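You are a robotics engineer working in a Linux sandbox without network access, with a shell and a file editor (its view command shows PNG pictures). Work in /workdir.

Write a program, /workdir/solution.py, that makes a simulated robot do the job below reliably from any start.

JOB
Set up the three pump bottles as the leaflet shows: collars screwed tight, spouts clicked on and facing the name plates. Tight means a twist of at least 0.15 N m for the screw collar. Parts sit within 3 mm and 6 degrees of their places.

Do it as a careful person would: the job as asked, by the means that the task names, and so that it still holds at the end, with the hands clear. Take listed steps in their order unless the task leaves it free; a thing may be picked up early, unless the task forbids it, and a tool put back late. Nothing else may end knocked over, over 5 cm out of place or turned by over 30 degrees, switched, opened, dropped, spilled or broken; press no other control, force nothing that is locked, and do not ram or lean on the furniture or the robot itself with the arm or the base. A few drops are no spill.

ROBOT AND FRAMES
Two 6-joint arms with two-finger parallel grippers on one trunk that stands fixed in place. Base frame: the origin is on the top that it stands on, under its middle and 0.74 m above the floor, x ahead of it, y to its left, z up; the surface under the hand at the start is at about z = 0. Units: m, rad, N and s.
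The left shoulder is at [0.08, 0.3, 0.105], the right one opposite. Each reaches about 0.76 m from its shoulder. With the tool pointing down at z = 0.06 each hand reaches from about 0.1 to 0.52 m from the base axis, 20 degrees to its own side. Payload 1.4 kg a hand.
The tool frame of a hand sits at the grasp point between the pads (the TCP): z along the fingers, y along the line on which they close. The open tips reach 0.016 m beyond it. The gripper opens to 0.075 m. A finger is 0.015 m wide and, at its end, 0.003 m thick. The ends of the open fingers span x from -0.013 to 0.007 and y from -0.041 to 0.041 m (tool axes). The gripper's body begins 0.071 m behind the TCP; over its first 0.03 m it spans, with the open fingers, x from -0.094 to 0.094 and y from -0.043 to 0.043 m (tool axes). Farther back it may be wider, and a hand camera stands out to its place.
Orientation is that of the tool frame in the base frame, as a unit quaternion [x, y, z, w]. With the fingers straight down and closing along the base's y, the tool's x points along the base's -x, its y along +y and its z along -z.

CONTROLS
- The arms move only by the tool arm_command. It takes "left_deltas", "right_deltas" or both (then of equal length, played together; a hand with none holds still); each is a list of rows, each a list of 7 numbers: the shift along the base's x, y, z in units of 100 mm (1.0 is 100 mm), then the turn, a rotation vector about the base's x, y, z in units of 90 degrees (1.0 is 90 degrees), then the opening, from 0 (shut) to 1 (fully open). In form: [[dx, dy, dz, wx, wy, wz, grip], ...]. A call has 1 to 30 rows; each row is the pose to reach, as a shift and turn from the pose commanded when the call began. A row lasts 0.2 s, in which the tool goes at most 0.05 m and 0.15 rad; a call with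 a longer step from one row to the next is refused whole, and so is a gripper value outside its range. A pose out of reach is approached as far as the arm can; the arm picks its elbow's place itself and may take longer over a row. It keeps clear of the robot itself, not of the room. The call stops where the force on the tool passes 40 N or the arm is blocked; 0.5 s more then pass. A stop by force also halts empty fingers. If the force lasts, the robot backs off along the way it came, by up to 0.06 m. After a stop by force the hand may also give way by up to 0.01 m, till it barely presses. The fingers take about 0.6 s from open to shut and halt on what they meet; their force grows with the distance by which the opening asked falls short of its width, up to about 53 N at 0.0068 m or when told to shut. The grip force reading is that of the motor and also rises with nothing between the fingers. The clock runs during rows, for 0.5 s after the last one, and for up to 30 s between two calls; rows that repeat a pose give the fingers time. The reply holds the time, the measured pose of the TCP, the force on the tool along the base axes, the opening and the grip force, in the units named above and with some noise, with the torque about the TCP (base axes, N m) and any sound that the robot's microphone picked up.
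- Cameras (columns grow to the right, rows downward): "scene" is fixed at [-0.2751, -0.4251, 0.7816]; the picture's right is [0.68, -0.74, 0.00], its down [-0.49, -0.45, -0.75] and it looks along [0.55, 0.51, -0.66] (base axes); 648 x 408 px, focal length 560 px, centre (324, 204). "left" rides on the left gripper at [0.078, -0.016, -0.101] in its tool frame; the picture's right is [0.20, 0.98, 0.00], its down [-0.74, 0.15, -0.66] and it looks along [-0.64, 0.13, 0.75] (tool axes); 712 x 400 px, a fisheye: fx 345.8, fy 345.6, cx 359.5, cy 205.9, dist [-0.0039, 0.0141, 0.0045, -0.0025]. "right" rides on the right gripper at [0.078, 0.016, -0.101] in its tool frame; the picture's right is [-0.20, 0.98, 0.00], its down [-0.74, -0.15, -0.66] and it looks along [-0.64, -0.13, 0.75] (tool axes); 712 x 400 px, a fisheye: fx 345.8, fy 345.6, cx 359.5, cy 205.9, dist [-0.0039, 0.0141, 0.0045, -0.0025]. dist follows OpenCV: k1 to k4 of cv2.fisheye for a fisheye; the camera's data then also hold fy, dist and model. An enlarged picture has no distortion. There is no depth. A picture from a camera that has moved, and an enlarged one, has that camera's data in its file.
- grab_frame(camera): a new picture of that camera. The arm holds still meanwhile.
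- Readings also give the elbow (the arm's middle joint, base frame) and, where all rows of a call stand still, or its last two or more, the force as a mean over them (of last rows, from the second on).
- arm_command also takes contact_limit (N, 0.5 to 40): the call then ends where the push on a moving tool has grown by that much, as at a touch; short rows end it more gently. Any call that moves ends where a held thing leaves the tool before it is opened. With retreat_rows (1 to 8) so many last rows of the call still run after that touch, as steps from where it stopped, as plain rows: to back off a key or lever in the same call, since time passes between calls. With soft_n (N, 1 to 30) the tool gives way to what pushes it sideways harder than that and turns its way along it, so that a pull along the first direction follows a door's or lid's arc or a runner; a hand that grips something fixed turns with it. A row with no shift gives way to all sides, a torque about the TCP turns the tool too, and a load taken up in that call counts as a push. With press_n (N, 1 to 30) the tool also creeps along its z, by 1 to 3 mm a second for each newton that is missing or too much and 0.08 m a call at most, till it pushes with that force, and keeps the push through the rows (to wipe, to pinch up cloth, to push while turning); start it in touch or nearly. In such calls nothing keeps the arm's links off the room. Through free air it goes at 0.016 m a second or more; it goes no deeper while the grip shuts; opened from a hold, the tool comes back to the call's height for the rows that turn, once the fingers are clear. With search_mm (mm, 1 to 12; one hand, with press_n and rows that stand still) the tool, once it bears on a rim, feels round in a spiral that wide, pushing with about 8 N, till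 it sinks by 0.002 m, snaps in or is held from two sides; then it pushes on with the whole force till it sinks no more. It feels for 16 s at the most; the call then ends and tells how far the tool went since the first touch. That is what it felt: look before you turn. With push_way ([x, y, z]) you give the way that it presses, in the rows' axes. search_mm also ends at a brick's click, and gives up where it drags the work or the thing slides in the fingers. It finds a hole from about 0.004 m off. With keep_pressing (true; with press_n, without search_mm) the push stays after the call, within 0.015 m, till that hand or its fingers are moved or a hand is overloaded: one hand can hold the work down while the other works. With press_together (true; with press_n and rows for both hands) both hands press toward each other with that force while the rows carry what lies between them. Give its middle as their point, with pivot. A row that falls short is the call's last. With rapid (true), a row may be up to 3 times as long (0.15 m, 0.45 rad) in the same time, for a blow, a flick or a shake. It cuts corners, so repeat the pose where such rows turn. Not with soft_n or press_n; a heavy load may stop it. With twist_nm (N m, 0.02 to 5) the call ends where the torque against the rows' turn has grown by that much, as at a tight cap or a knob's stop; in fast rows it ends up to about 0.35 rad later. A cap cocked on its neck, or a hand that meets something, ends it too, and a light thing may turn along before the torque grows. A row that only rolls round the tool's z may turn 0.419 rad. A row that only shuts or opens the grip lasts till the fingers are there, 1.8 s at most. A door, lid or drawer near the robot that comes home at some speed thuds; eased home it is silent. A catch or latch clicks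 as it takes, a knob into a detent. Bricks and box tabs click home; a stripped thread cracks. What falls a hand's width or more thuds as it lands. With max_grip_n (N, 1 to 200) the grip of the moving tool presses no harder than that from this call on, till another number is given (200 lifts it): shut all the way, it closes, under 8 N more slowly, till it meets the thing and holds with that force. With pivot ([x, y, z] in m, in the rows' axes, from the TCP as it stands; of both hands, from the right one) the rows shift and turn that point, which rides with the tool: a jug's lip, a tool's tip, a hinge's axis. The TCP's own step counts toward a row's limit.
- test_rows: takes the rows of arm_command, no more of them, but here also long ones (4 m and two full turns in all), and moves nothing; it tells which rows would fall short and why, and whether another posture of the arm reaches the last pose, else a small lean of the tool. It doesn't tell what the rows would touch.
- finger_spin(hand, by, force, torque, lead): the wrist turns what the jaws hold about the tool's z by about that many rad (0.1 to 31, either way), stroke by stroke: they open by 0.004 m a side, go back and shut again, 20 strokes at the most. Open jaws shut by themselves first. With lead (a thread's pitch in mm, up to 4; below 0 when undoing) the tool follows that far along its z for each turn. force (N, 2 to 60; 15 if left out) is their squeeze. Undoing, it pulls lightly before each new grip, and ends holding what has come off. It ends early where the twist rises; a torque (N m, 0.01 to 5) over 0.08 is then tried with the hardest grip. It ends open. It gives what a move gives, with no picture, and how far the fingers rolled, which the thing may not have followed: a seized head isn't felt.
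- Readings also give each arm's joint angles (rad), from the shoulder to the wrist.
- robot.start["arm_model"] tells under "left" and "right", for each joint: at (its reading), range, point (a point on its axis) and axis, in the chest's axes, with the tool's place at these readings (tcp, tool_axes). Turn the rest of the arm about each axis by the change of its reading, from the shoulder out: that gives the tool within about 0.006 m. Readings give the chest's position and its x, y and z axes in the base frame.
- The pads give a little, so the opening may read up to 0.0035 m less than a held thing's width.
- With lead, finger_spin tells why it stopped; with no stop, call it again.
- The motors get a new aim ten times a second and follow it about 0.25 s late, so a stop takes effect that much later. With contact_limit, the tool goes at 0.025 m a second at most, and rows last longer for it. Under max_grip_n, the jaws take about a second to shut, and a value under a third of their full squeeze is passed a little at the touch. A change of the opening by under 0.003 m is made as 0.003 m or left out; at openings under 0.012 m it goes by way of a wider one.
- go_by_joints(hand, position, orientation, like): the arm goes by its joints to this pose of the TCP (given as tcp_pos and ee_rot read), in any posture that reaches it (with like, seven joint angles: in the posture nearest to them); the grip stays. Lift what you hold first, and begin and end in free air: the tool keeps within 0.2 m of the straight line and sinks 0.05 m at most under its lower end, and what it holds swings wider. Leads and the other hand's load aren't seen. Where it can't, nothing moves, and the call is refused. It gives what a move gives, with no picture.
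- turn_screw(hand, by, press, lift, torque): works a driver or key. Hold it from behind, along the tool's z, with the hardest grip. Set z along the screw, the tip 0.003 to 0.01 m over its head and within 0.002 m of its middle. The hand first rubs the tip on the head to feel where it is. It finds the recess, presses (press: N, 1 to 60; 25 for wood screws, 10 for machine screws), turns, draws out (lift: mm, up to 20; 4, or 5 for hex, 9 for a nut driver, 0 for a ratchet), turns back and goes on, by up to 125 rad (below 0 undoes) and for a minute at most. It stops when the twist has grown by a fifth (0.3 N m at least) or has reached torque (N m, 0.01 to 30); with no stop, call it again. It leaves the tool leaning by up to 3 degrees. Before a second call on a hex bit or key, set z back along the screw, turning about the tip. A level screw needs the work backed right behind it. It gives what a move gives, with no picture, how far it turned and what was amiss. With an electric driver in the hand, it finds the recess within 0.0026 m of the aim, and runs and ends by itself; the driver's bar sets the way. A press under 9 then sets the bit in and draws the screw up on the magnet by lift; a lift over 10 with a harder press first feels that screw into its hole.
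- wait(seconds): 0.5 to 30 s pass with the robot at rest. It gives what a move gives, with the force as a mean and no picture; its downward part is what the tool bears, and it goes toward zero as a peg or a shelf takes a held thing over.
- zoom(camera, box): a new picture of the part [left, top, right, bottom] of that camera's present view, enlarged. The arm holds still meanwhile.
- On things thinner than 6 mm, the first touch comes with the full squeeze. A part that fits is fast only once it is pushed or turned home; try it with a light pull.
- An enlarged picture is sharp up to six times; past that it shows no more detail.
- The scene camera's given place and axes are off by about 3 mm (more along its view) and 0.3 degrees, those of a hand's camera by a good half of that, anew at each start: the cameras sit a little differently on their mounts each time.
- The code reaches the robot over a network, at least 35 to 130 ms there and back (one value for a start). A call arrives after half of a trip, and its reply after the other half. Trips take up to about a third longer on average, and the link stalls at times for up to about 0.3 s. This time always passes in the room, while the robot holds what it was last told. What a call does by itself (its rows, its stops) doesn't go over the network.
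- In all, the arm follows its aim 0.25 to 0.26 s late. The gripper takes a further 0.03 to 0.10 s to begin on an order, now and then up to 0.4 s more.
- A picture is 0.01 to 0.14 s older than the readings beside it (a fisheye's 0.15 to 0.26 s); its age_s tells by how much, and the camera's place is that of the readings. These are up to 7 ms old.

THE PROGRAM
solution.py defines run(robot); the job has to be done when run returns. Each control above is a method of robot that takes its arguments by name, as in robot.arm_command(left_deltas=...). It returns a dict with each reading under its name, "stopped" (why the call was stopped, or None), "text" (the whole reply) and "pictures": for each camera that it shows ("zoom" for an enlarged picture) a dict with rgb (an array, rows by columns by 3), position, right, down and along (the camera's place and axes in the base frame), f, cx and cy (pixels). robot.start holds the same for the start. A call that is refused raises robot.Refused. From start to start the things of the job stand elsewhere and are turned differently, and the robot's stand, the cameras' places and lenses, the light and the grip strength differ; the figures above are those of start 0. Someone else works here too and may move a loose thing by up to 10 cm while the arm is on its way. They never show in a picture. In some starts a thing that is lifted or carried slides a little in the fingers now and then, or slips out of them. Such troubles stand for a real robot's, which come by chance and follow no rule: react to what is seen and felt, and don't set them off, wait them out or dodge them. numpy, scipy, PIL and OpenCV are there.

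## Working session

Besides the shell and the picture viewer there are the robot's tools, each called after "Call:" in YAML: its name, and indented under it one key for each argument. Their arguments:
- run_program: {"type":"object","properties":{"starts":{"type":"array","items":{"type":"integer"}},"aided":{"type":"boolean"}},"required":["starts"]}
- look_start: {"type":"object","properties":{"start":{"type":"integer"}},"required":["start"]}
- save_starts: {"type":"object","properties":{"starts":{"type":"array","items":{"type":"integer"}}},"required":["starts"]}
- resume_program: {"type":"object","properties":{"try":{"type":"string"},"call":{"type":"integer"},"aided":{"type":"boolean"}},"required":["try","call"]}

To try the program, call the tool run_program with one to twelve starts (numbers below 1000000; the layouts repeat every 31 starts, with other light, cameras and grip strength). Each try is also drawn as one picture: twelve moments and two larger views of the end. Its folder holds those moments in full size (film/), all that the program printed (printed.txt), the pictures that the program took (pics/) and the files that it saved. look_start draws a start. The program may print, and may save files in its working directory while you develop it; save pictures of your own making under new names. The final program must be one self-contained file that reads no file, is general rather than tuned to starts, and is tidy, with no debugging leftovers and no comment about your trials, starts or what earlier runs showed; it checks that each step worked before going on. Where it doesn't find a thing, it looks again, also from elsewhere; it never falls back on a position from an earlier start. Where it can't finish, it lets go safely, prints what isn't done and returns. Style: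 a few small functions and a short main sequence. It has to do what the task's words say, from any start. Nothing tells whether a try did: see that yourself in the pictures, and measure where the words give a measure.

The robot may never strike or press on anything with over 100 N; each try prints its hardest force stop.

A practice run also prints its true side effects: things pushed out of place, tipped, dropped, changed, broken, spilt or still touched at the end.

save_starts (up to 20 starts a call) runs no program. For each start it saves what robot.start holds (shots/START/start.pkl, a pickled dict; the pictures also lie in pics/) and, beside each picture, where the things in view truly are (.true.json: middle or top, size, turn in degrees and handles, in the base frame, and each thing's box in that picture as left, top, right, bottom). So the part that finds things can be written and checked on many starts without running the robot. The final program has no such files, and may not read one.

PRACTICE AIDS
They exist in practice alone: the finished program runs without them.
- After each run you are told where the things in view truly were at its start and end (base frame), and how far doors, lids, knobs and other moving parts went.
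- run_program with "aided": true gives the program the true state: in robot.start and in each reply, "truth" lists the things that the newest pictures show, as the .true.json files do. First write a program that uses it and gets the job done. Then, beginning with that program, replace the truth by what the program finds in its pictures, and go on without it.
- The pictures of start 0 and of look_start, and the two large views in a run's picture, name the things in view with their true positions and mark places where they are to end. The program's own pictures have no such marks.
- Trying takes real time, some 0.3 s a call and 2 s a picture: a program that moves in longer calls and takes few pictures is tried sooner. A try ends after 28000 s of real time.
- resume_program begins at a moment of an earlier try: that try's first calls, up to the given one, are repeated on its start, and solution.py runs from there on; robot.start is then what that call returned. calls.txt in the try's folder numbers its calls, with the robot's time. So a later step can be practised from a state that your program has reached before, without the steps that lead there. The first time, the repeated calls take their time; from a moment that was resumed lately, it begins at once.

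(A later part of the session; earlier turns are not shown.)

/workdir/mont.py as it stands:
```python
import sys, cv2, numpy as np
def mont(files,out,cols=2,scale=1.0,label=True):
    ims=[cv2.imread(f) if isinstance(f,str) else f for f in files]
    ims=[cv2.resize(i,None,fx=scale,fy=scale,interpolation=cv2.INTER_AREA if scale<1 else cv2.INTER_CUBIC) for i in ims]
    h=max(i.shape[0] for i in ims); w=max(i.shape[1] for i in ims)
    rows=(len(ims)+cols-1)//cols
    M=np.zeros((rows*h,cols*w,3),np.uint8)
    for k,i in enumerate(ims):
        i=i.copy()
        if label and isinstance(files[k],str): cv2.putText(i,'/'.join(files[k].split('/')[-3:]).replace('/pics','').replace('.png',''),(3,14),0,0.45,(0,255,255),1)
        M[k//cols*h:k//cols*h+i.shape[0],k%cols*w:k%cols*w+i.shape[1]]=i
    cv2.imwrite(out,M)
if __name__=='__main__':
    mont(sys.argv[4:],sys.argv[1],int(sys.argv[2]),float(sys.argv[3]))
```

View /workdir/start0/pics/000_scene.png

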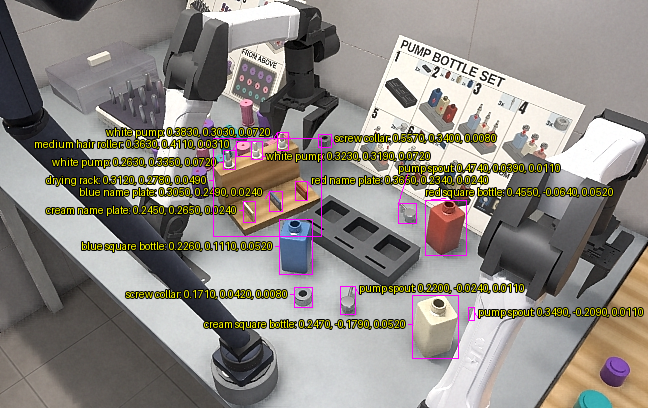

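```bash
cd /workdir; python3 -c "
import pickle,numpy as np
st=pickle.load(open('shots/0/start.pkl','rb'))
for k,v in st.items():
    if k not in('pictures',): print(k,str(v)[:2500])
for k,v in st['pictures'].items(): print(k,{a:(b if a!='rgb' else b.shape) for a,b in v.items()})
"; cat shots/0/pics/000_scene.true.json | head -c 5000; cat fing.py
```

```text
stopped None
text time: 0.0
left_tcp_pos: [0.3983, 0.2959, 0.1162]
left_ee_rot: [-0.005, 1.0, -0.005, -0.001]
left_ft_force: [0.7, 0.6, 0.6]
left_ft_torque: [-0.02, -0.02, 0.03]
left_grip_width: 0.075
left_gripper_force: 0.1
left_joint angles: [0.005, 0.433, 0.0, 1.33, 1.379, 1.56, 0.014]
left_elbow: [0.1911, 0.2989, 0.3451]
right_tcp_pos: [0.3986, -0.2944, 0.1247]
right_ee_rot: [0.003, 1.0, 0.005, -0.004]
right_ft_force: [-0.1, -0.1, -0.8]
right_ft_torque: [0.01, -0.03, -0.01]
right_grip_width: 0.075
right_gripper_force: 0.0
right_joint angles: [0.009, 0.443, 0.0, 1.285, 1.422, 1.56, 0.014]
right_elbow: [0.193, -0.299, 0.3429]
chest position: [-0.0002, -0.0001, 0.105]
chest axes: [[1.0, 0.0, 0.0], [0.0, 1.0, 0.0], [0.0, 0.0, 1.0]]
time 0.0
left_tcp_pos [0.3983, 0.2959, 0.1162]
left_ee_rot [-0.005, 1.0, -0.005, -0.001]
left_ft_force [0.7, 0.6, 0.6]
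left_ft_torque [-0.02, -0.02, 0.03]
left_grip_width 0.075
left_gripper_force 0.1
left_joint angles [0.005, 0.433, 0.0, 1.33, 1.379, 1.56, 0.014]
left_elbow [0.1911, 0.2989, 0.3451]
right_tcp_pos [0.3986, -0.2944, 0.1247]
right_ee_rot [0.003, 1.0, 0.005, -0.004]
right_ft_force [-0.1, -0.1, -0.8]
right_ft_torque [0.01, -0.03, -0.01]
right_grip_width 0.075
right_gripper_force 0.0
right_joint angles [0.009, 0.443, 0.0, 1.285, 1.422, 1.56, 0.014]
right_elbow [0.193, -0.299, 0.3429]
chest position [-0.0002, -0.0001, 0.105]
chest axes [[1.0, 0.0, 0.0], [0.0, 1.0, 0.0], [0.0, 0.0, 1.0]]
arm_model {'left': {'at': [0.00454, 0.43354, 0.0, 1.33081, 1.37951, 1.56067, 0.01431], 'range': [[-2.58309, 3.01942], [-1.53589, 2.05949], [0.0, 0.0], [0.03491, 3.05433], [-1.53589, 1.53589], [0.03491, 3.10669], [-2.05949, 2.05949]], 'point': [[0.06, 0.3, -0.0409], [0.08, 0.2999, 0.0], [0.08, 0.2999, 0.0], [0.1909, 0.2994, 0.2396], [0.4429, 0.2982, 0.2514], [0.4822, 0.2981, 0.1773], [0.4426, 0.2979, 0.1421]], 'axis': [[0.0, 0.0, -1.0], [0.0046, 1.0, 0.0], [0.0, 0.0, 0.0], [0.0046, 1.0, 0.0], [0.0046, 1.0, 0.0], [1.0, -0.0046, -0.0022], [0.0023, 0.0101, 0.9999]], 'slides': [False, False, False, False, False, False, False], 'tcp': [0.3983, 0.2961, 0.0112], 'tool_axes': [[-1.0, -0.0098, 0.0024], [-0.0098, 0.9999, -0.0101], [-0.0023, -0.0101, -0.9999]]}, 'right': {'at': [0.00908, 0.44349, 0.0, 1.28386, 1.42262, 1.5598, 0.01431], 'range': [[-2.58309, 3.01942], [-1.53589, 2.05949], [0.0, 0.0], [0.03491, 3.05433], [-1.53589, 1.53589], [0.03491, 3.10669], [-2.05949, 2.05949]], 'point': [[0.06, -0.3, -0.0409], [0.08, -0.2998, 0.0], [0.08, -0.2998, 0.0], [0.1933, -0.2988, 0.2385], [0.4446, -0.2965, 0.2596], [0.4835, -0.2962, 0.1852], [0.4437, -0.2961, 0.1503]], 'axis': [[0.0, 0.0, 1.0], [-0.009, 1.0, 0.0],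 [0.0, 0.0, 0.0], [-0.009, 1.0, 0.0], [-0.009, 1.0, 0.0], [-0.9999, -0.009, 0.0083], [-0.0084, 0.011, -0.9999]], 'slides': [False, False, False, False, False, False, False], 'tcp': [0.3986, -0.2945, 0.0197], 'tool_axes': [[-1.0, 0.0053, 0.0084], [0.0054, 0.9999, 0.011], [-0.0084, 0.011, -0.9999]]}}
scene {'position': array([-0.2751, -0.4251,  0.7816]), 'right': array([ 0.6756, -0.7373,  0.    ]), 'down': array([-0.4862, -0.4456, -0.7517]), 'along': array([ 0.5542,  0.5079, -0.6595]), 'f': 560.5, 'cx': 324.0, 'cy': 204.0, 'age_s': 0.017, 'rgb': (408, 648, 3)}
right {'position': array([ 0.322 , -0.2797,  0.2264]), 'right': array([0.2086, 0.9779, 0.0089]), 'down': array([ 0.7422, -0.1642,  0.6498]), 'along': array([ 0.6369, -0.129 , -0.76  ]), 'f': 345.8, 'cx': 359.5, 'cy': 205.9, 'fy': 345.6, 'dist': array([-0.0039,  0.0141,  0.0045, -0.0025]), 'model': 'fisheye', 'age_s': 0.175, 'rgb': (400, 712, 3)}
left {'position': array([0.3206, 0.2803, 0.217 ]), 'right': array([-0.212 ,  0.9772, -0.0098]), 'down': array([0.7376, 0.1666, 0.6544]), 'along': array([ 0.6411,  0.1315, -0.756 ]), 'f': 345.8, 'cx': 359.5, 'cy': 205.9, 'fy': 345.6, 'dist': array([-0.0039,  0.0141,  0.0045, -0.0025]), 'model': 'fisheye', 'age_s': 0.225, 'rgb': (400, 712, 3)}
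{"time_s": 0.0, "things": [{"name": "blue square bottle", "centre": [0.226, 0.111, 0.052], "size": [0.05, 0.05, 0.104], "yaw": 122.0, "tilt": 0, "foot_top_z": [0.0, 0.104], "box": [279, 219, 312, 274]}, {"name": "white pump", "centre": [0.383, 0.303, 0.072], "size": [0.022, 0.022, 0.124], "yaw": 75.0, "tilt": 0, "foot_top_z": [0.01, 0.134], "box": [277, 132, 288, 150]}, {"name": "blue name plate", "centre": [0.305, 0.249, 0.024], "size": [0.044, 0.004, 0.032], "yaw": -105.0, "tilt": 0, "foot_top_z": [0.008, 0.04], "box": [269, 191, 282, 211]}, {"name": "cream square bottle", "centre": [0.247, -0.179, 0.052], "size": [0.05, 0.05, 0.104], "yaw": -118.0, "tilt": 0, "foot_top_z": [0.0, 0.104], "box": [412, 295, 458, 358]}, {"name": "white pump", "centre": [0.323, 0.319, 0.072], "size": [0.022, 0.022, 0.124], "yaw": 75.0, "tilt": 0, "foot_top_z": [0.01, 0.134], "box": [251, 141, 262, 159]}, {"name": "cream name plate", "centre": [0.245, 0.265, 0.024], "size": [0.044, 0.004, 0.032], "yaw": -105.0, "tilt": 0, "foot_top_z": [0.008, 0.04], "box": [243, 201, 255, 222]}, {"name": "red square bottle", "centre": [0.455, -0.064, 0.052], "size": [0.05, 0.05, 0.104], "yaw": -16.0, "tilt": 0, "foot_top_z": [0.0, 0.104], "box": [425, 200, 466, 255]}, {"name": "white pump", "centre": [0.263, 0.335, 0.072], "size": [0.022, 0.022, 0.124], "yaw": 76.0, "tilt": 0, "foot_top_z": [0.01, 0.134], "box": [223, 150, 235, 169]}, {"name": "red name plate", "centre": [0.365, 0.234, 0.024], "size": [0.044, 0.004, 0.032], "yaw": -105.0, "tilt": 0, "foot_top_z": [0.008, 0.04], "box": [295, 181, 307, 200]}, {"name": "screw collar", "centre": [0.171, 0.042, 0.008], "size": [0.031, 0.031, 0.016], "yaw": 179.0, "tilt": 0, "foot_top_z": [0.0, 0.017], "box": [294, 287, 312, 307]}, {"name": "pump spout", "centre":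 [0.474, 0.039, 0.011], "size": [0.026, 0.055, 0.022], "yaw": 159.0, "tilt": 0, "foot_top_z": [0.0, 0.023], "box": [398, 203, 416, 223]}, {"name": "screw collar", "centre": [0.557, 0.34, 0.008], "size": [0.031, 0.031, 0.016], "yaw": -139.0, "tilt": 0, "foot_top_z": [0.0, 0.017], "box": [318, 134, 331, 147]}, {"name": "pump spout", "centre": [0.22, -0.024, 0.011], "size": [0.026, 0.055, 0.022], "yaw": 119.0, "tilt": 0, "foot_top_z": [0.0, 0.023], "box": [340, 286, 355, 314]}, {"name": "pump spout", "centre": [0.349, -0.209, 0.011], "size": [0.026, 0.055, 0.022], "yaw": 90.0, "tilt": 0, "foot_top_z": [0.0, 0.023], "box": [468, 307, 474, 320]}, {"name": "drying rack", "centre": [0.312, 0.278, 0.049], "size": [0.125, 0.18, 0.098], "yaw": 75.0, "tilt": 0, "foot_top_z": [0.0, 0.098], "box": [213, 138, 321, 236]}, {"name": "medium hair roller", "centre": [0.363, 0.411, 0.031], "size": [0.032, 0.03, 0.062], "yaw": 90.0, "tilt": 0, "foot_top_z": [0.0, 0.062], "box": [236, 141, 251, 156]}]}import vis0
from vis0 import *
from mont import mont
P0=dict(z0=10,z1=-12,z2=-35,z3=-58,p0=3,p3=4,m0=-4,m1=-27,m2=-50,m3=-75,o0=2.5,o1=7,o2=14.5,o3=22,i0=0,i3=1)
def finger(d,count=None):
    rings=[]
    for k in (3,2,1,0):
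        z=d[f'z{k}']; f=(z-d['z0'])/(d['z3']-d['z0']); xp=d['p0']+f*(d['p3']-d['p0']); yi=d['i0']+f*(d['i3']-d['i0']); xm=d[f'm{k}']; yo=d[f'o{k}']
        rings.append([[xp,yo,z],[xm,yi+(yo-yi)*(1 if k==0 else .6),z],[xm,yi,z],[xp,yi,z]])
    c=np.mean(rings[-1],0); rings.append((c+(np.array(rings[-1])-c)*.01).tolist())
    E=loft(rings,'xxo',step=1.5,count=count); E[:,12]=0
    return E
vis0.COUNTS.clear(); finger(P0); CN=list(vis0.COUNTS)
pics=[];cams={}
for s in range(20):
    st=pickle.load(open(f'shots/{s}/start.pkl','rb'))
    for h in ('left','right'):
        c=st['pictures'][h]; cams[s,h]=inv(tooltrue(st,h))@campose(c); pics.append(((s,h),c,.075))
L=pickle.load(open('runs/005_start7/log.pkl','rb'))
for e in L:
    if e['tag'] in('hz','hand'): pics.append(((7,'left'),list(e['r']['pictures'].values())[0],e['g']))
C0={k:v.copy() for k,v in cams.items()}
d=dict(P0); names=list(d); idx={k:len(names)+6*i+np.arange(6) for i,k in enumerate(cams)}; n=len(names)+6*len(cams)
def side(E,sg): return E*[1,sg,1,1,sg,1,1,sg,1,1,sg,1,1]
for sig in [8,8,6,6,4,4,3,3,2,2,1.5,1.5,1,1,1]:
    E0=finger(d,iter(CN)); dE=[(finger({**d,k:d[k]+.01},iter(CN))-E0)[:,:3]/.01 for k in names]
    A=np.zeros((n,n)); b=np.zeros(n); res=[]
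    for key,c,g in pics:
        for sg in (1,-1):
            if g<.02: continue
            E=side(E0,sg); T=flat(0,sg*g/2); C=cams[key]; k=visible(c,C,E,T,[])
            k=k[E[k,2]>-.05]
            uv,nn=screen(c,C,E[k],T); s2=sig*(2 if c['f']>500 else 1); dd,w=match(c,uv,nn,s2); G,X=twistjac(c,C,E[k],T,nn); w=w/(1+(dd/s2*1.5)**2)
            J=np.c_[np.array([(D[k]*[1,sg,1]*G).sum(1) for D in dE]).T,-np.c_[G,np.cross(X-C[:3,3],G)]]; ii=np.r_[np.arange(len(names)),idx[key]]
            A[np.ix_(ii,ii)]+=(J.T*w)@J; b[ii]+=J.T@(w*dd); res.append([(w*dd*dd).sum(),w.sum()])
    for a,k in enumerate(names): w=1e4 if k in('z2','z3','i0') else 1; A[a,a]+=w; b[a]+=w*(P0[k]-d[k])
    for k in cams: w=4/np.array([.0012]*3+[.002]*3)**2; A[idx[k],idx[k]]+=w; b[idx[k]]+=w*diff(C0[k],cams[k])
    x=np.linalg.solve(A,b)
    for a,k in enumerate(names): d[k]+=x[a]
    for k in cams: cams[k]=pose(rotv(x[idx[k]][3:])@cams[k][:3,:3],cams[k][:3,3]+x[idx[k]][:3])
    r=np.sum(res,0)
print(np.sqrt(r[0]/r[1]),{k:round(float(v),2) for k,v in d.items()})
R=np.array([diff(cams[k],C0[k]) for k in cams])*[1e3,1e3,1e3,57.3,57.3,57.3]; print(R[::2].mean(0),R[1::2].mean(0),R.std(0)); print(R[10:12],R[14:16])
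E0=finger(d,iter(CN))
mont([draw(c,cams[key],[((side(E0,sg),[]),flat(0,sg*g/2)) for sg in(1,-1)])[:440] for key,c,g in [pics[i] for i in (2,9,41,45,43,48)]],'/tmp/m.png',3,.9)
```

```bash
cd /workdir; ls runs/004_start7/pics | head -80; ls runs/003_start7/pics; python3 - <<'E'
import json,glob,numpy as np
for s in range(20):
    th={}
    for f in sorted(glob.glob(f'shots/{s}/pics/*.true.json')):
        for t in json.load(open(f))['things']:
            th[(t['name'],tuple(t['centre']))]=t
    out=[]
    for (n,c),t in sorted(th.items()):
        if 'bottle' in n or 'collar' in n or 'spout' in n or 'rack' in n:
            k={'blue square bottle':'B','cream square bottle':'C','red square bottle':'R','screw collar':'c','pump spout':'s','drying rack':'RACK'}.get(n,n)
            out.append(f"{k}({c[0]*100:.0f},{c[1]*100:.0f}"+(f",{t['yaw']:.0f}" if k!='c' else '')+')')
    print(s,' '.join(out))
E
```

```text
000_left.json
000_left.png
000_right.json
000_right.png
000_scene.json
000_scene.png
006_scene.json
006_scene.png
011_left.json
011_left.png
015_left.json
015_left.png
019_left.json
019_left.png
022_left.json
022_left.png
026_left.json
026_left.png
030_left.json
030_left.png
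034_left.json
034_left.png
035_zoom.json
035_zoom.png
039_left.json
039_left.png
045_left.json
045_left.png
053_left.json
053_left.png
056_left.json
056_left.png
060_left.json
060_left.png
063_left.json
063_left.png
067_left.json
067_left.png
070_left.json
070_left.png
074_left.json
074_left.png
075_zoom.json
075_zoom.png
079_left.json
079_left.png
085_left.json
085_left.png
093_left.json
093_left.png
098_left.json
098_left.png
102_left.json
102_left.png
105_left.json
105_left.png
109_left.json
109_left.png
112_left.json
112_left.png
116_left.json
116_left.png
117_zoom.json
117_zoom.png
121_left.json
121_left.png
127_left.json
127_left.png
135_left.json
135_left.png
142_right.json
142_right.png
146_right.json
146_right.png
149_right.json
149_right.png
153_right.json
153_right.png
156_right.json
156_right.png
000_left.json
000_left.png
000_right.json
000_right.png
000_scene.json
000_scene.png
002_zoom.json
002_zoom.png
003_zoom.json
003_zoom.png
004_zoom.json
004_zoom.png
005_zoom.json
005_zoom.png
006_zoom.json
006_zoom.png
007_zoom.json
007_zoom.png
008_zoom.json
008_zoom.png
009_zoom.json
009_zoom.png
010_zoom.json
010_zoom.png
011_zoom.json
011_zoom.png
012_zoom.json
012_zoom.png
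013_zoom.json
013_zoom.png
014_zoom.json
014_zoom.png
015_zoom.json
015_zoom.png
016_zoom.json
016_zoom.png
017_zoom.json
017_zoom.png
018_zoom.json
018_zoom.png
019_zoom.json
019_zoom.png
0 B(23,11,122) C(25,-18,-118) RACK(31,28,75) s(22,-2,119) s(35,-21,90) s(47,4,159) R(46,-6,-16) c(17,4) c(56,34)
1 B(36,-27,-65) C(45,-11,-112) s(16,-2,-133) s(20,7,45) s(28,-22,24) R(9,7,59) c(20,20) c(21,-10) c(51,22)
2 B(10,-11,-127) C(46,-28,-145) s(18,17,122) s(49,-1,165) s(50,-10,-46) R(33,-20,-2) c(17,-6) c(27,13) c(46,6)
3 B(40,-31,-173) C(45,-20,34) s(8,13,-174) s(15,-19,13) s(21,-18,-170) R(26,-41,90) c(16,-1) c(23,-1) c(25,8)
4 B(23,-18,-55) C(31,-34,10) s(24,-10,29) s(41,-21,160) s(47,-13,120) R(13,-2,-89) c(12,17) c(16,-9) c(47,3)
5 B(16,-25,66) C(47,-8,-117) s(17,-13,113) s(24,-8,-158) s(42,-35,-46) R(46,-22,-107) c(16,-2) c(19,13) c(22,-1)
6 B(25,-0,-2) C(17,-15,-39) RACK(33,29,84) s(18,10,115) s(34,-17,73) s(45,-10,4) R(46,4,-34) c(18,27) c(25,8) c(43,13)
7 B(18,-17,12) C(45,-2,163) s(16,18,120) s(24,-8,124) s(35,-24,23) R(29,-33,94) c(13,6) c(13,-2) c(49,12)
8 B(17,-18,4) C(43,8,-106) RACK(42,27,96) s(24,6,150) s(26,-16,104) s(40,-10,-87) R(23,-5,76) c(18,19) c(18,6) c(28,25)
9 B(38,-22,-112) C(12,-12,82) RACK(32,24,78) s(19,-10,25) s(41,-3,117) s(42,9,103) R(25,-29,120) c(3,11) c(12,9) c(15,22)
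10 B(46,-35,152) C(5,-11,126) s(20,-26,-118) s(36,-35,11) s(45,-20,6) R(31,-26,-45) c(11,6) c(18,-8) c(23,-2)
11 B(44,-39,35) C(29,-32,149) s(16,-33,-112) s(36,-40,26) s(47,-19,-95) R(12,-13,-1) c(18,16) c(20,5) c(21,-2)
12 B(23,-17,178) C(18,-4,-55) s(14,19,-114) s(28,-30,83) s(40,-8,-16) R(9,-9,-81) c(19,4) c(37,12) c(43,5)
13 B(28,-66,-161) C(46,-40,-121) s(13,-1,-99) s(14,-47,76) s(15,-29,-99) R(41,-57,-171) c(11,-19) c(18,-13) c(47,-33)
14 B(16,17,-60) C(19,-12,135) RACK(35,30,87) s(21,-3,-142) s(34,-16,-67) s(42,-11,-30) R(16,5,-91) c(13,-4) c(23,9) c(48,9)
15 B(13,-10,-133) C(44,-14,66) RACK(35,28,93) s(13,11,117) s(25,5,-168) s(44,4,-154) R(32,-11,131) c(21,35) c(44,10) c(45,17)
16 B(20,-21,-135) C(32,-11,-103) RACK(40,30,90) s(15,14,-140) s(24,-4,-54) s(49,14,-12) R(46,-2,98) c(17,5) c(25,16) c(43,11)
17 B(11,0,126) C(34,-21,-147) RACK(40,28,80) s(32,-11,-176) s(47,8,53) s(49,-14,-10) R(47,-5,59) c(12,14) c(16,24) c(17,-12)
18 B(27,-29,-75) C(41,-28,-74) s(16,13,-96) s(23,-1,144) s(24,-13,-72) R(45,-6,108) c(16,7) c(16,23) c(20,-20)
19 B(45,7,110) C(13,-19,-159) s(18,7,-21) s(27,-28,90) s(49,-27,-72) R(44,-5,-102) c(4,11) c(19,-4) c(24,4)
```

```bash
cd /workdir; python3 mont.py /tmp/m.png 3 1 shots/{1,5,7,13,9,16}/pics/000_scene.png
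```

```text
(no output)
```

View /tmp/m.png

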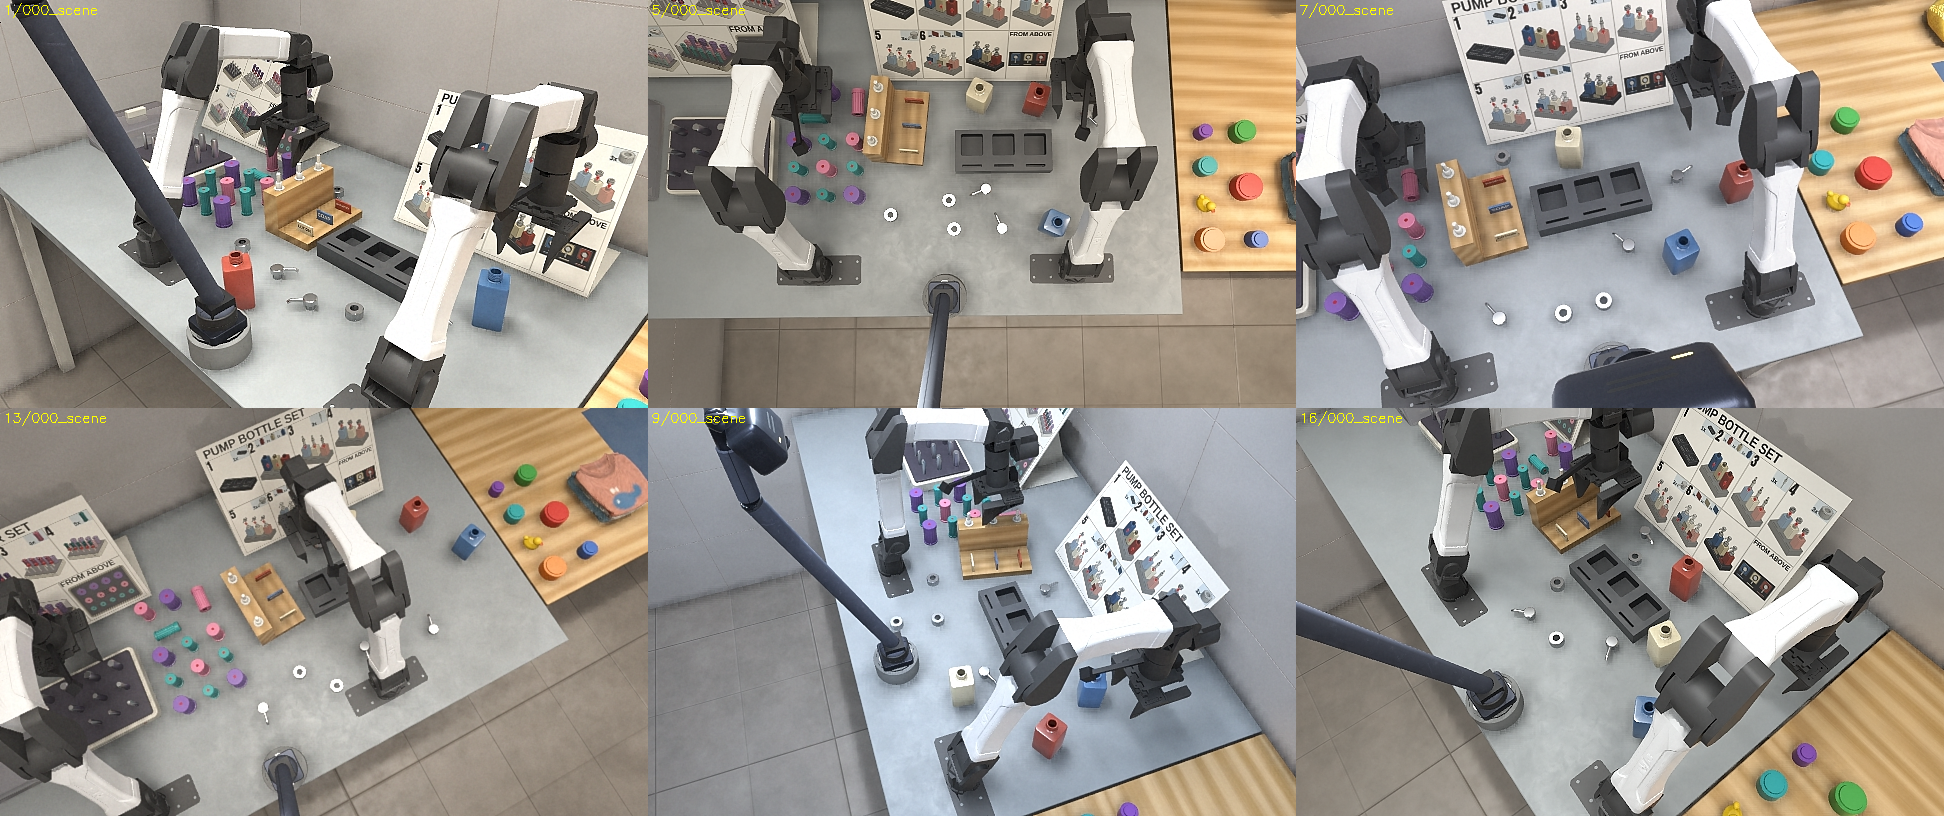

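```bash
cd /workdir; python3 mont.py /tmp/m.png 3 0.9 runs/004_start7/pics/{011_left,026_left,034_left,060_left,074_left,102_left,116_left,146_right,156_right}.png; ls runs/001_start0/pics; cat exp1.py; cat exp2.py
```

```text
000_left.json
000_left.png
000_right.json
000_right.png
000_scene.json
000_scene.png
001_zoom.json
001_zoom.png
002_zoom.json
002_zoom.png
003_zoom.json
003_zoom.png
004_zoom.json
004_zoom.png
005_zoom.json
005_zoom.png
006_zoom.json
006_zoom.png
007_zoom.json
007_zoom.png
008_zoom.json
008_zoom.png
LOG=[]
def rec(tag,r,**k):
    LOG.append(dict(tag=tag,r=r,**k)); return r
def quat(R): return Rot.from_matrix(R).as_quat().tolist()
def reading(r,h): return pose(Rot.from_quat(r[h+'_ee_rot']).as_matrix(),r[h+'_tcp_pos'])
def qs(r,h): return np.array(r[h+'_joint angles'])[[0,1,3,4,5,6]]
def tool(p,yaw,tilt): return pose(rotv([0,0,yaw])@rotv([0,-tilt,0])@np.diag([-1.,1,-1]),p)
class Arm:
    def __init__(s,robot,h):
        s.robot=robot; s.h=h; s.k=Kin(robot.start,h); s.grip=1
    def home(s,T):
        r=rec('joints',s.robot.go_by_joints(hand=s.h,position=T[:3,3].tolist(),orientation=quat(T[:3,:3])),hand=s.h,cmd=T); s.cmd=T; s.q=s.k.ik(T); return r
    def rows(s,Ts,**kw):
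        rows=[[*((T[:3,3]-s.cmd[:3,3])*10),*(Rot.from_matrix(T[:3,:3]@s.cmd[:3,:3].T).as_rotvec()/(np.pi/2)),s.grip] for T in Ts]
        r=s.robot.arm_command(**{s.h+'_deltas':[[float(x) for x in w] for w in rows]},**kw); s.cmd=Ts[-1]; s.q=s.k.ik(s.cmd,s.q)
        return rec('rows',r,hand=s.h,cmd=s.cmd,qc=s.q)
    def goq(s,q):
        q0=s.q
        for n in range(2,200):
            Ts=[s.k.fk(q0+(q-q0)*(.5-.5*np.cos(np.pi*i/n))) for i in range(n+1)]
            if all(np.linalg.norm(a[:3,3]-b[:3,3])<.04 and Rot.from_matrix(a[:3,:3].T@b[:3,:3]).magnitude()<.14 for a,b in zip(Ts,Ts[1:])): break
        Ts=Ts[1:]
        for i in range(0,len(Ts),30): r=s.rows(Ts[i:i+30])
        return r
def run(robot):
    rec('start',robot.start)
    rng=np.random.default_rng(1)
    try:
        arms={h:Arm(robot,h) for h in ('left','right')}
        park={}
        for h,sg in (('left',1),('right',-1)):
            r=arms[h].home(tool([.36,.3*sg,.21],0,.5)); print(r['text'])
            park[h]=arms[h].k.ik(tool([.2,.5*sg,.22],sg*1.,.5))
            arms[h].goq(park[h])
        rec('scene',robot.grab_frame(camera='scene'))
        for h,sg in (('left',1),('right',-1)):
            a=arms[h]; a.goq(a.k.ik(tool([.36,.3*sg,.25],0,.6)))
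            n=0
            while n<22:
                p=np.array([rng.uniform(.2,.4),rng.uniform(-.12,.1),rng.uniform(.15,.24)])
                az=np.arctan2(p[1]-.3*sg,p[0]-.06)
                T=tool(p,az+rng.uniform(-1.6,1.6),0); T[:3,:3]=rotv(np.array([np.sin(az),-np.cos(az),0])*rng.uniform(0,.6))@T[:3,:3]
                q=a.k.ik(T,a.q)
                if q is None or (q<a.k.range[:,0]+.05).any() or (q>a.k.range[:,1]-.05).any(): continue
                c=T@np.array([.078,0,-.101,1]); d=np.array([.34,0,.03])-c[:3]; d/=np.linalg.norm(d)
                if d@(T[:3,:3]@[-.5,0,.86])<.9: continue
                n+=1
                r=a.goq(q)
                rec('pic',robot.wait(seconds=.5))
                rec('pic',robot.grab_frame(camera=h),hand=h,cmd=a.cmd,qc=a.q)
                if n%7==0:
                    rec('zoom',robot.zoom(camera=h,box=[200,20,520,220]),hand=h)
                    for i,d in enumerate([1,1,1,-1,-1,-1,-1,1,2,-4,4]):
                        T=a.cmd.copy(); T[n//7-1,3]+=d*.002; a.rows([T])
                        if i in(2,6): rec('pic',robot.grab_frame(camera=h),hand=h,cmd=a.cmd,qc=a.q)
            a.goq(a.k.ik(tool([.36,.3*sg,.25],0,.6))); a.goq(park[h])
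    finally:
        pickle.dump(LOG,open('log.pkl','wb'))
def proj(c,P):
    d=np.array(P)-c['position']
    return np.array([c['cx']+c['f']*(d@c['right'])/(d@c['along']),c['cy']+c['f']*(d@c['down'])/(d@c['along'])])
def run(robot):
    rec('start',robot.start); c=robot.start['pictures']['scene']
    def z(P,k):
        u,v=proj(c,P); w,h=324/k,204/k
        u=min(max(u,w),648-w); v=min(max(v,h),408-h)
        return robot.zoom(camera='scene',box=[u-w,v-h,u+w,v+h])
    try:
        arms={h:Arm(robot,h) for h in ('left','right')}
        for h,sg in (('left',1),('right',-1)):
            arms[h].home(tool([.36,.3*sg,.21],0,.5))
        a=arms['right']; a.goq(a.k.ik(tool([.2,-.55,.22],-1.,.5)))
        a=arms['left']
        P=np.array([.27,.02,.25]); v=c['position']-P; v/=np.linalg.norm(v)
        for ax,name in ((1,'side'),(0,'front'),(2,'tip')):
            best=None
            for sg in (1,-1):
              for w in np.radians(np.arange(0,360,15)):
                u=np.cross(v,[0,0,1]); u/=np.linalg.norm(u); u=rotv(v*w)@u
                R=np.zeros((3,3)); R[:,ax]=sg*v; R[:,(ax+1)%3]=u; R[:,(ax+2)%3]=np.cross(sg*v,u)
                if name=='tip' and sg<0: continue
                if R[2,2]>.2 and name!='tip': continue
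                q=a.k.ik(pose(R,P),a.q)
                if q is None or (q<a.k.range[:,0]+.05).any() or (q>a.k.range[:,1]-.05).any(): continue
                cost=np.abs(q-a.k.at).sum()+ (3 if name=='front' and sg<0 else 0)
                if best is None or cost<best[0]: best=(cost,q)
            print(name,best)
            if best is None or name=='tip': continue
            a.goq(best[1])
            for g in (1,0):
                a.grip=g; a.rows([a.cmd]); r=rec('w',robot.wait(seconds=.5))
                rec(name,z(a.cmd@np.array([-.02,0,-.09,1])[:4] [:4] if False else (a.cmd@np.array([-.02,0,-.09,1]))[:3],2.2),T=reading(r,'left'),g=r['left_grip_width'])
            a.grip=1
        a.goq(a.k.ik(tool([.2,.0,.2],-1.2,0.3)))
        for g in (1,.8,.6,.4,.2,0):
            a.grip=g; a.rows([a.cmd]); r=rec('w',robot.wait(seconds=.5)); print(g,r['left_grip_width'],r['left_gripper_force'])
            rec('hand',robot.grab_frame(camera='left'),T=reading(r,'left'),g=r['left_grip_width'])
            if g in (1,.4,0): rec('hz',robot.zoom(camera='left',box=[230,90,490,270]),T=reading(r,'left'),g=r['left_grip_width'])
        a.goq(a.k.ik(tool([.2,.1,.06],-1.0,0.1)))
        T=a.cmd
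        r=a.rows([pose(T[:3,:3],T[:3,3]-[0,0,.008*i]) for i in range(1,11)],contact_limit=5); print(r['text'])
        for i in range(2):
            r=rec('z',robot.arm_command(left_deltas=[[0,0,0,0,0,0,0]]*3)); print(r['left_tcp_pos'],r['left_ft_force'])
        r=rec('z',robot.arm_command(left_deltas=[[0,0,0,0,0,0,0]]*10,press_n=10,push_way=[0,0,-1])); print(r['text'])
        r=rec('z',robot.arm_command(left_deltas=[[0,0,0,0,0,0,0]]*3)); print(r['left_tcp_pos'],r['left_ft_force'])
        r=rec('z',robot.arm_command(left_deltas=[[0,0,.25,0,0,0,0],[0,0,.5,0,0,0,0]])); print(r['left_tcp_pos'],r['left_ft_force'])
        print(robot.test_rows(left_deltas=[[3,0,3,0,0,0,0]]))
    finally:
        pickle.dump(LOG,open('log.pkl','wb'))
```

View /tmp/m.png

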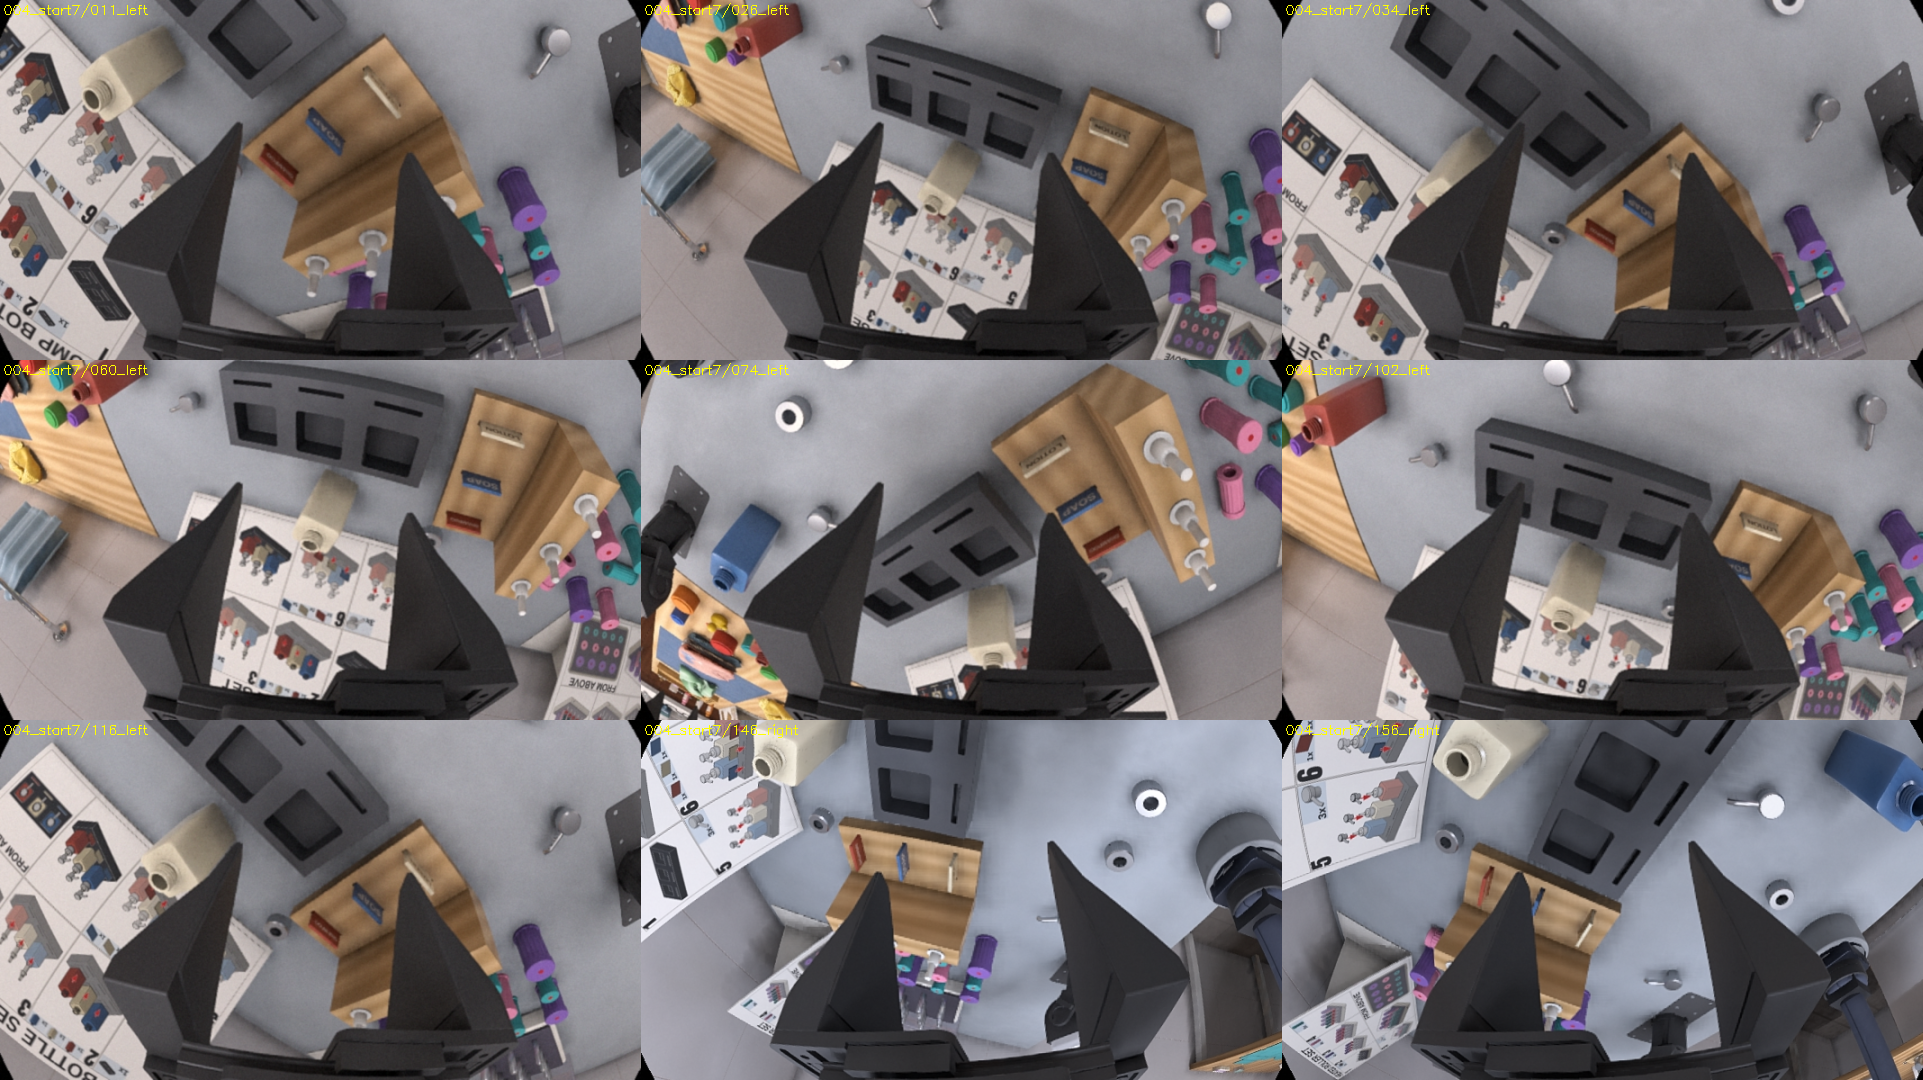

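```bash
cd /workdir; python3 mont.py /tmp/m.png 3 1 runs/001_start0/pics/00{1,2,3,4,5,6,7,8}_zoom.png; python3 mont.py /tmp/m2.png 3 1 runs/003_start7/pics/0{02,03,04,05,06,07,08,09,10,11,12,13}_zoom.png
```

```text
(no output)
```

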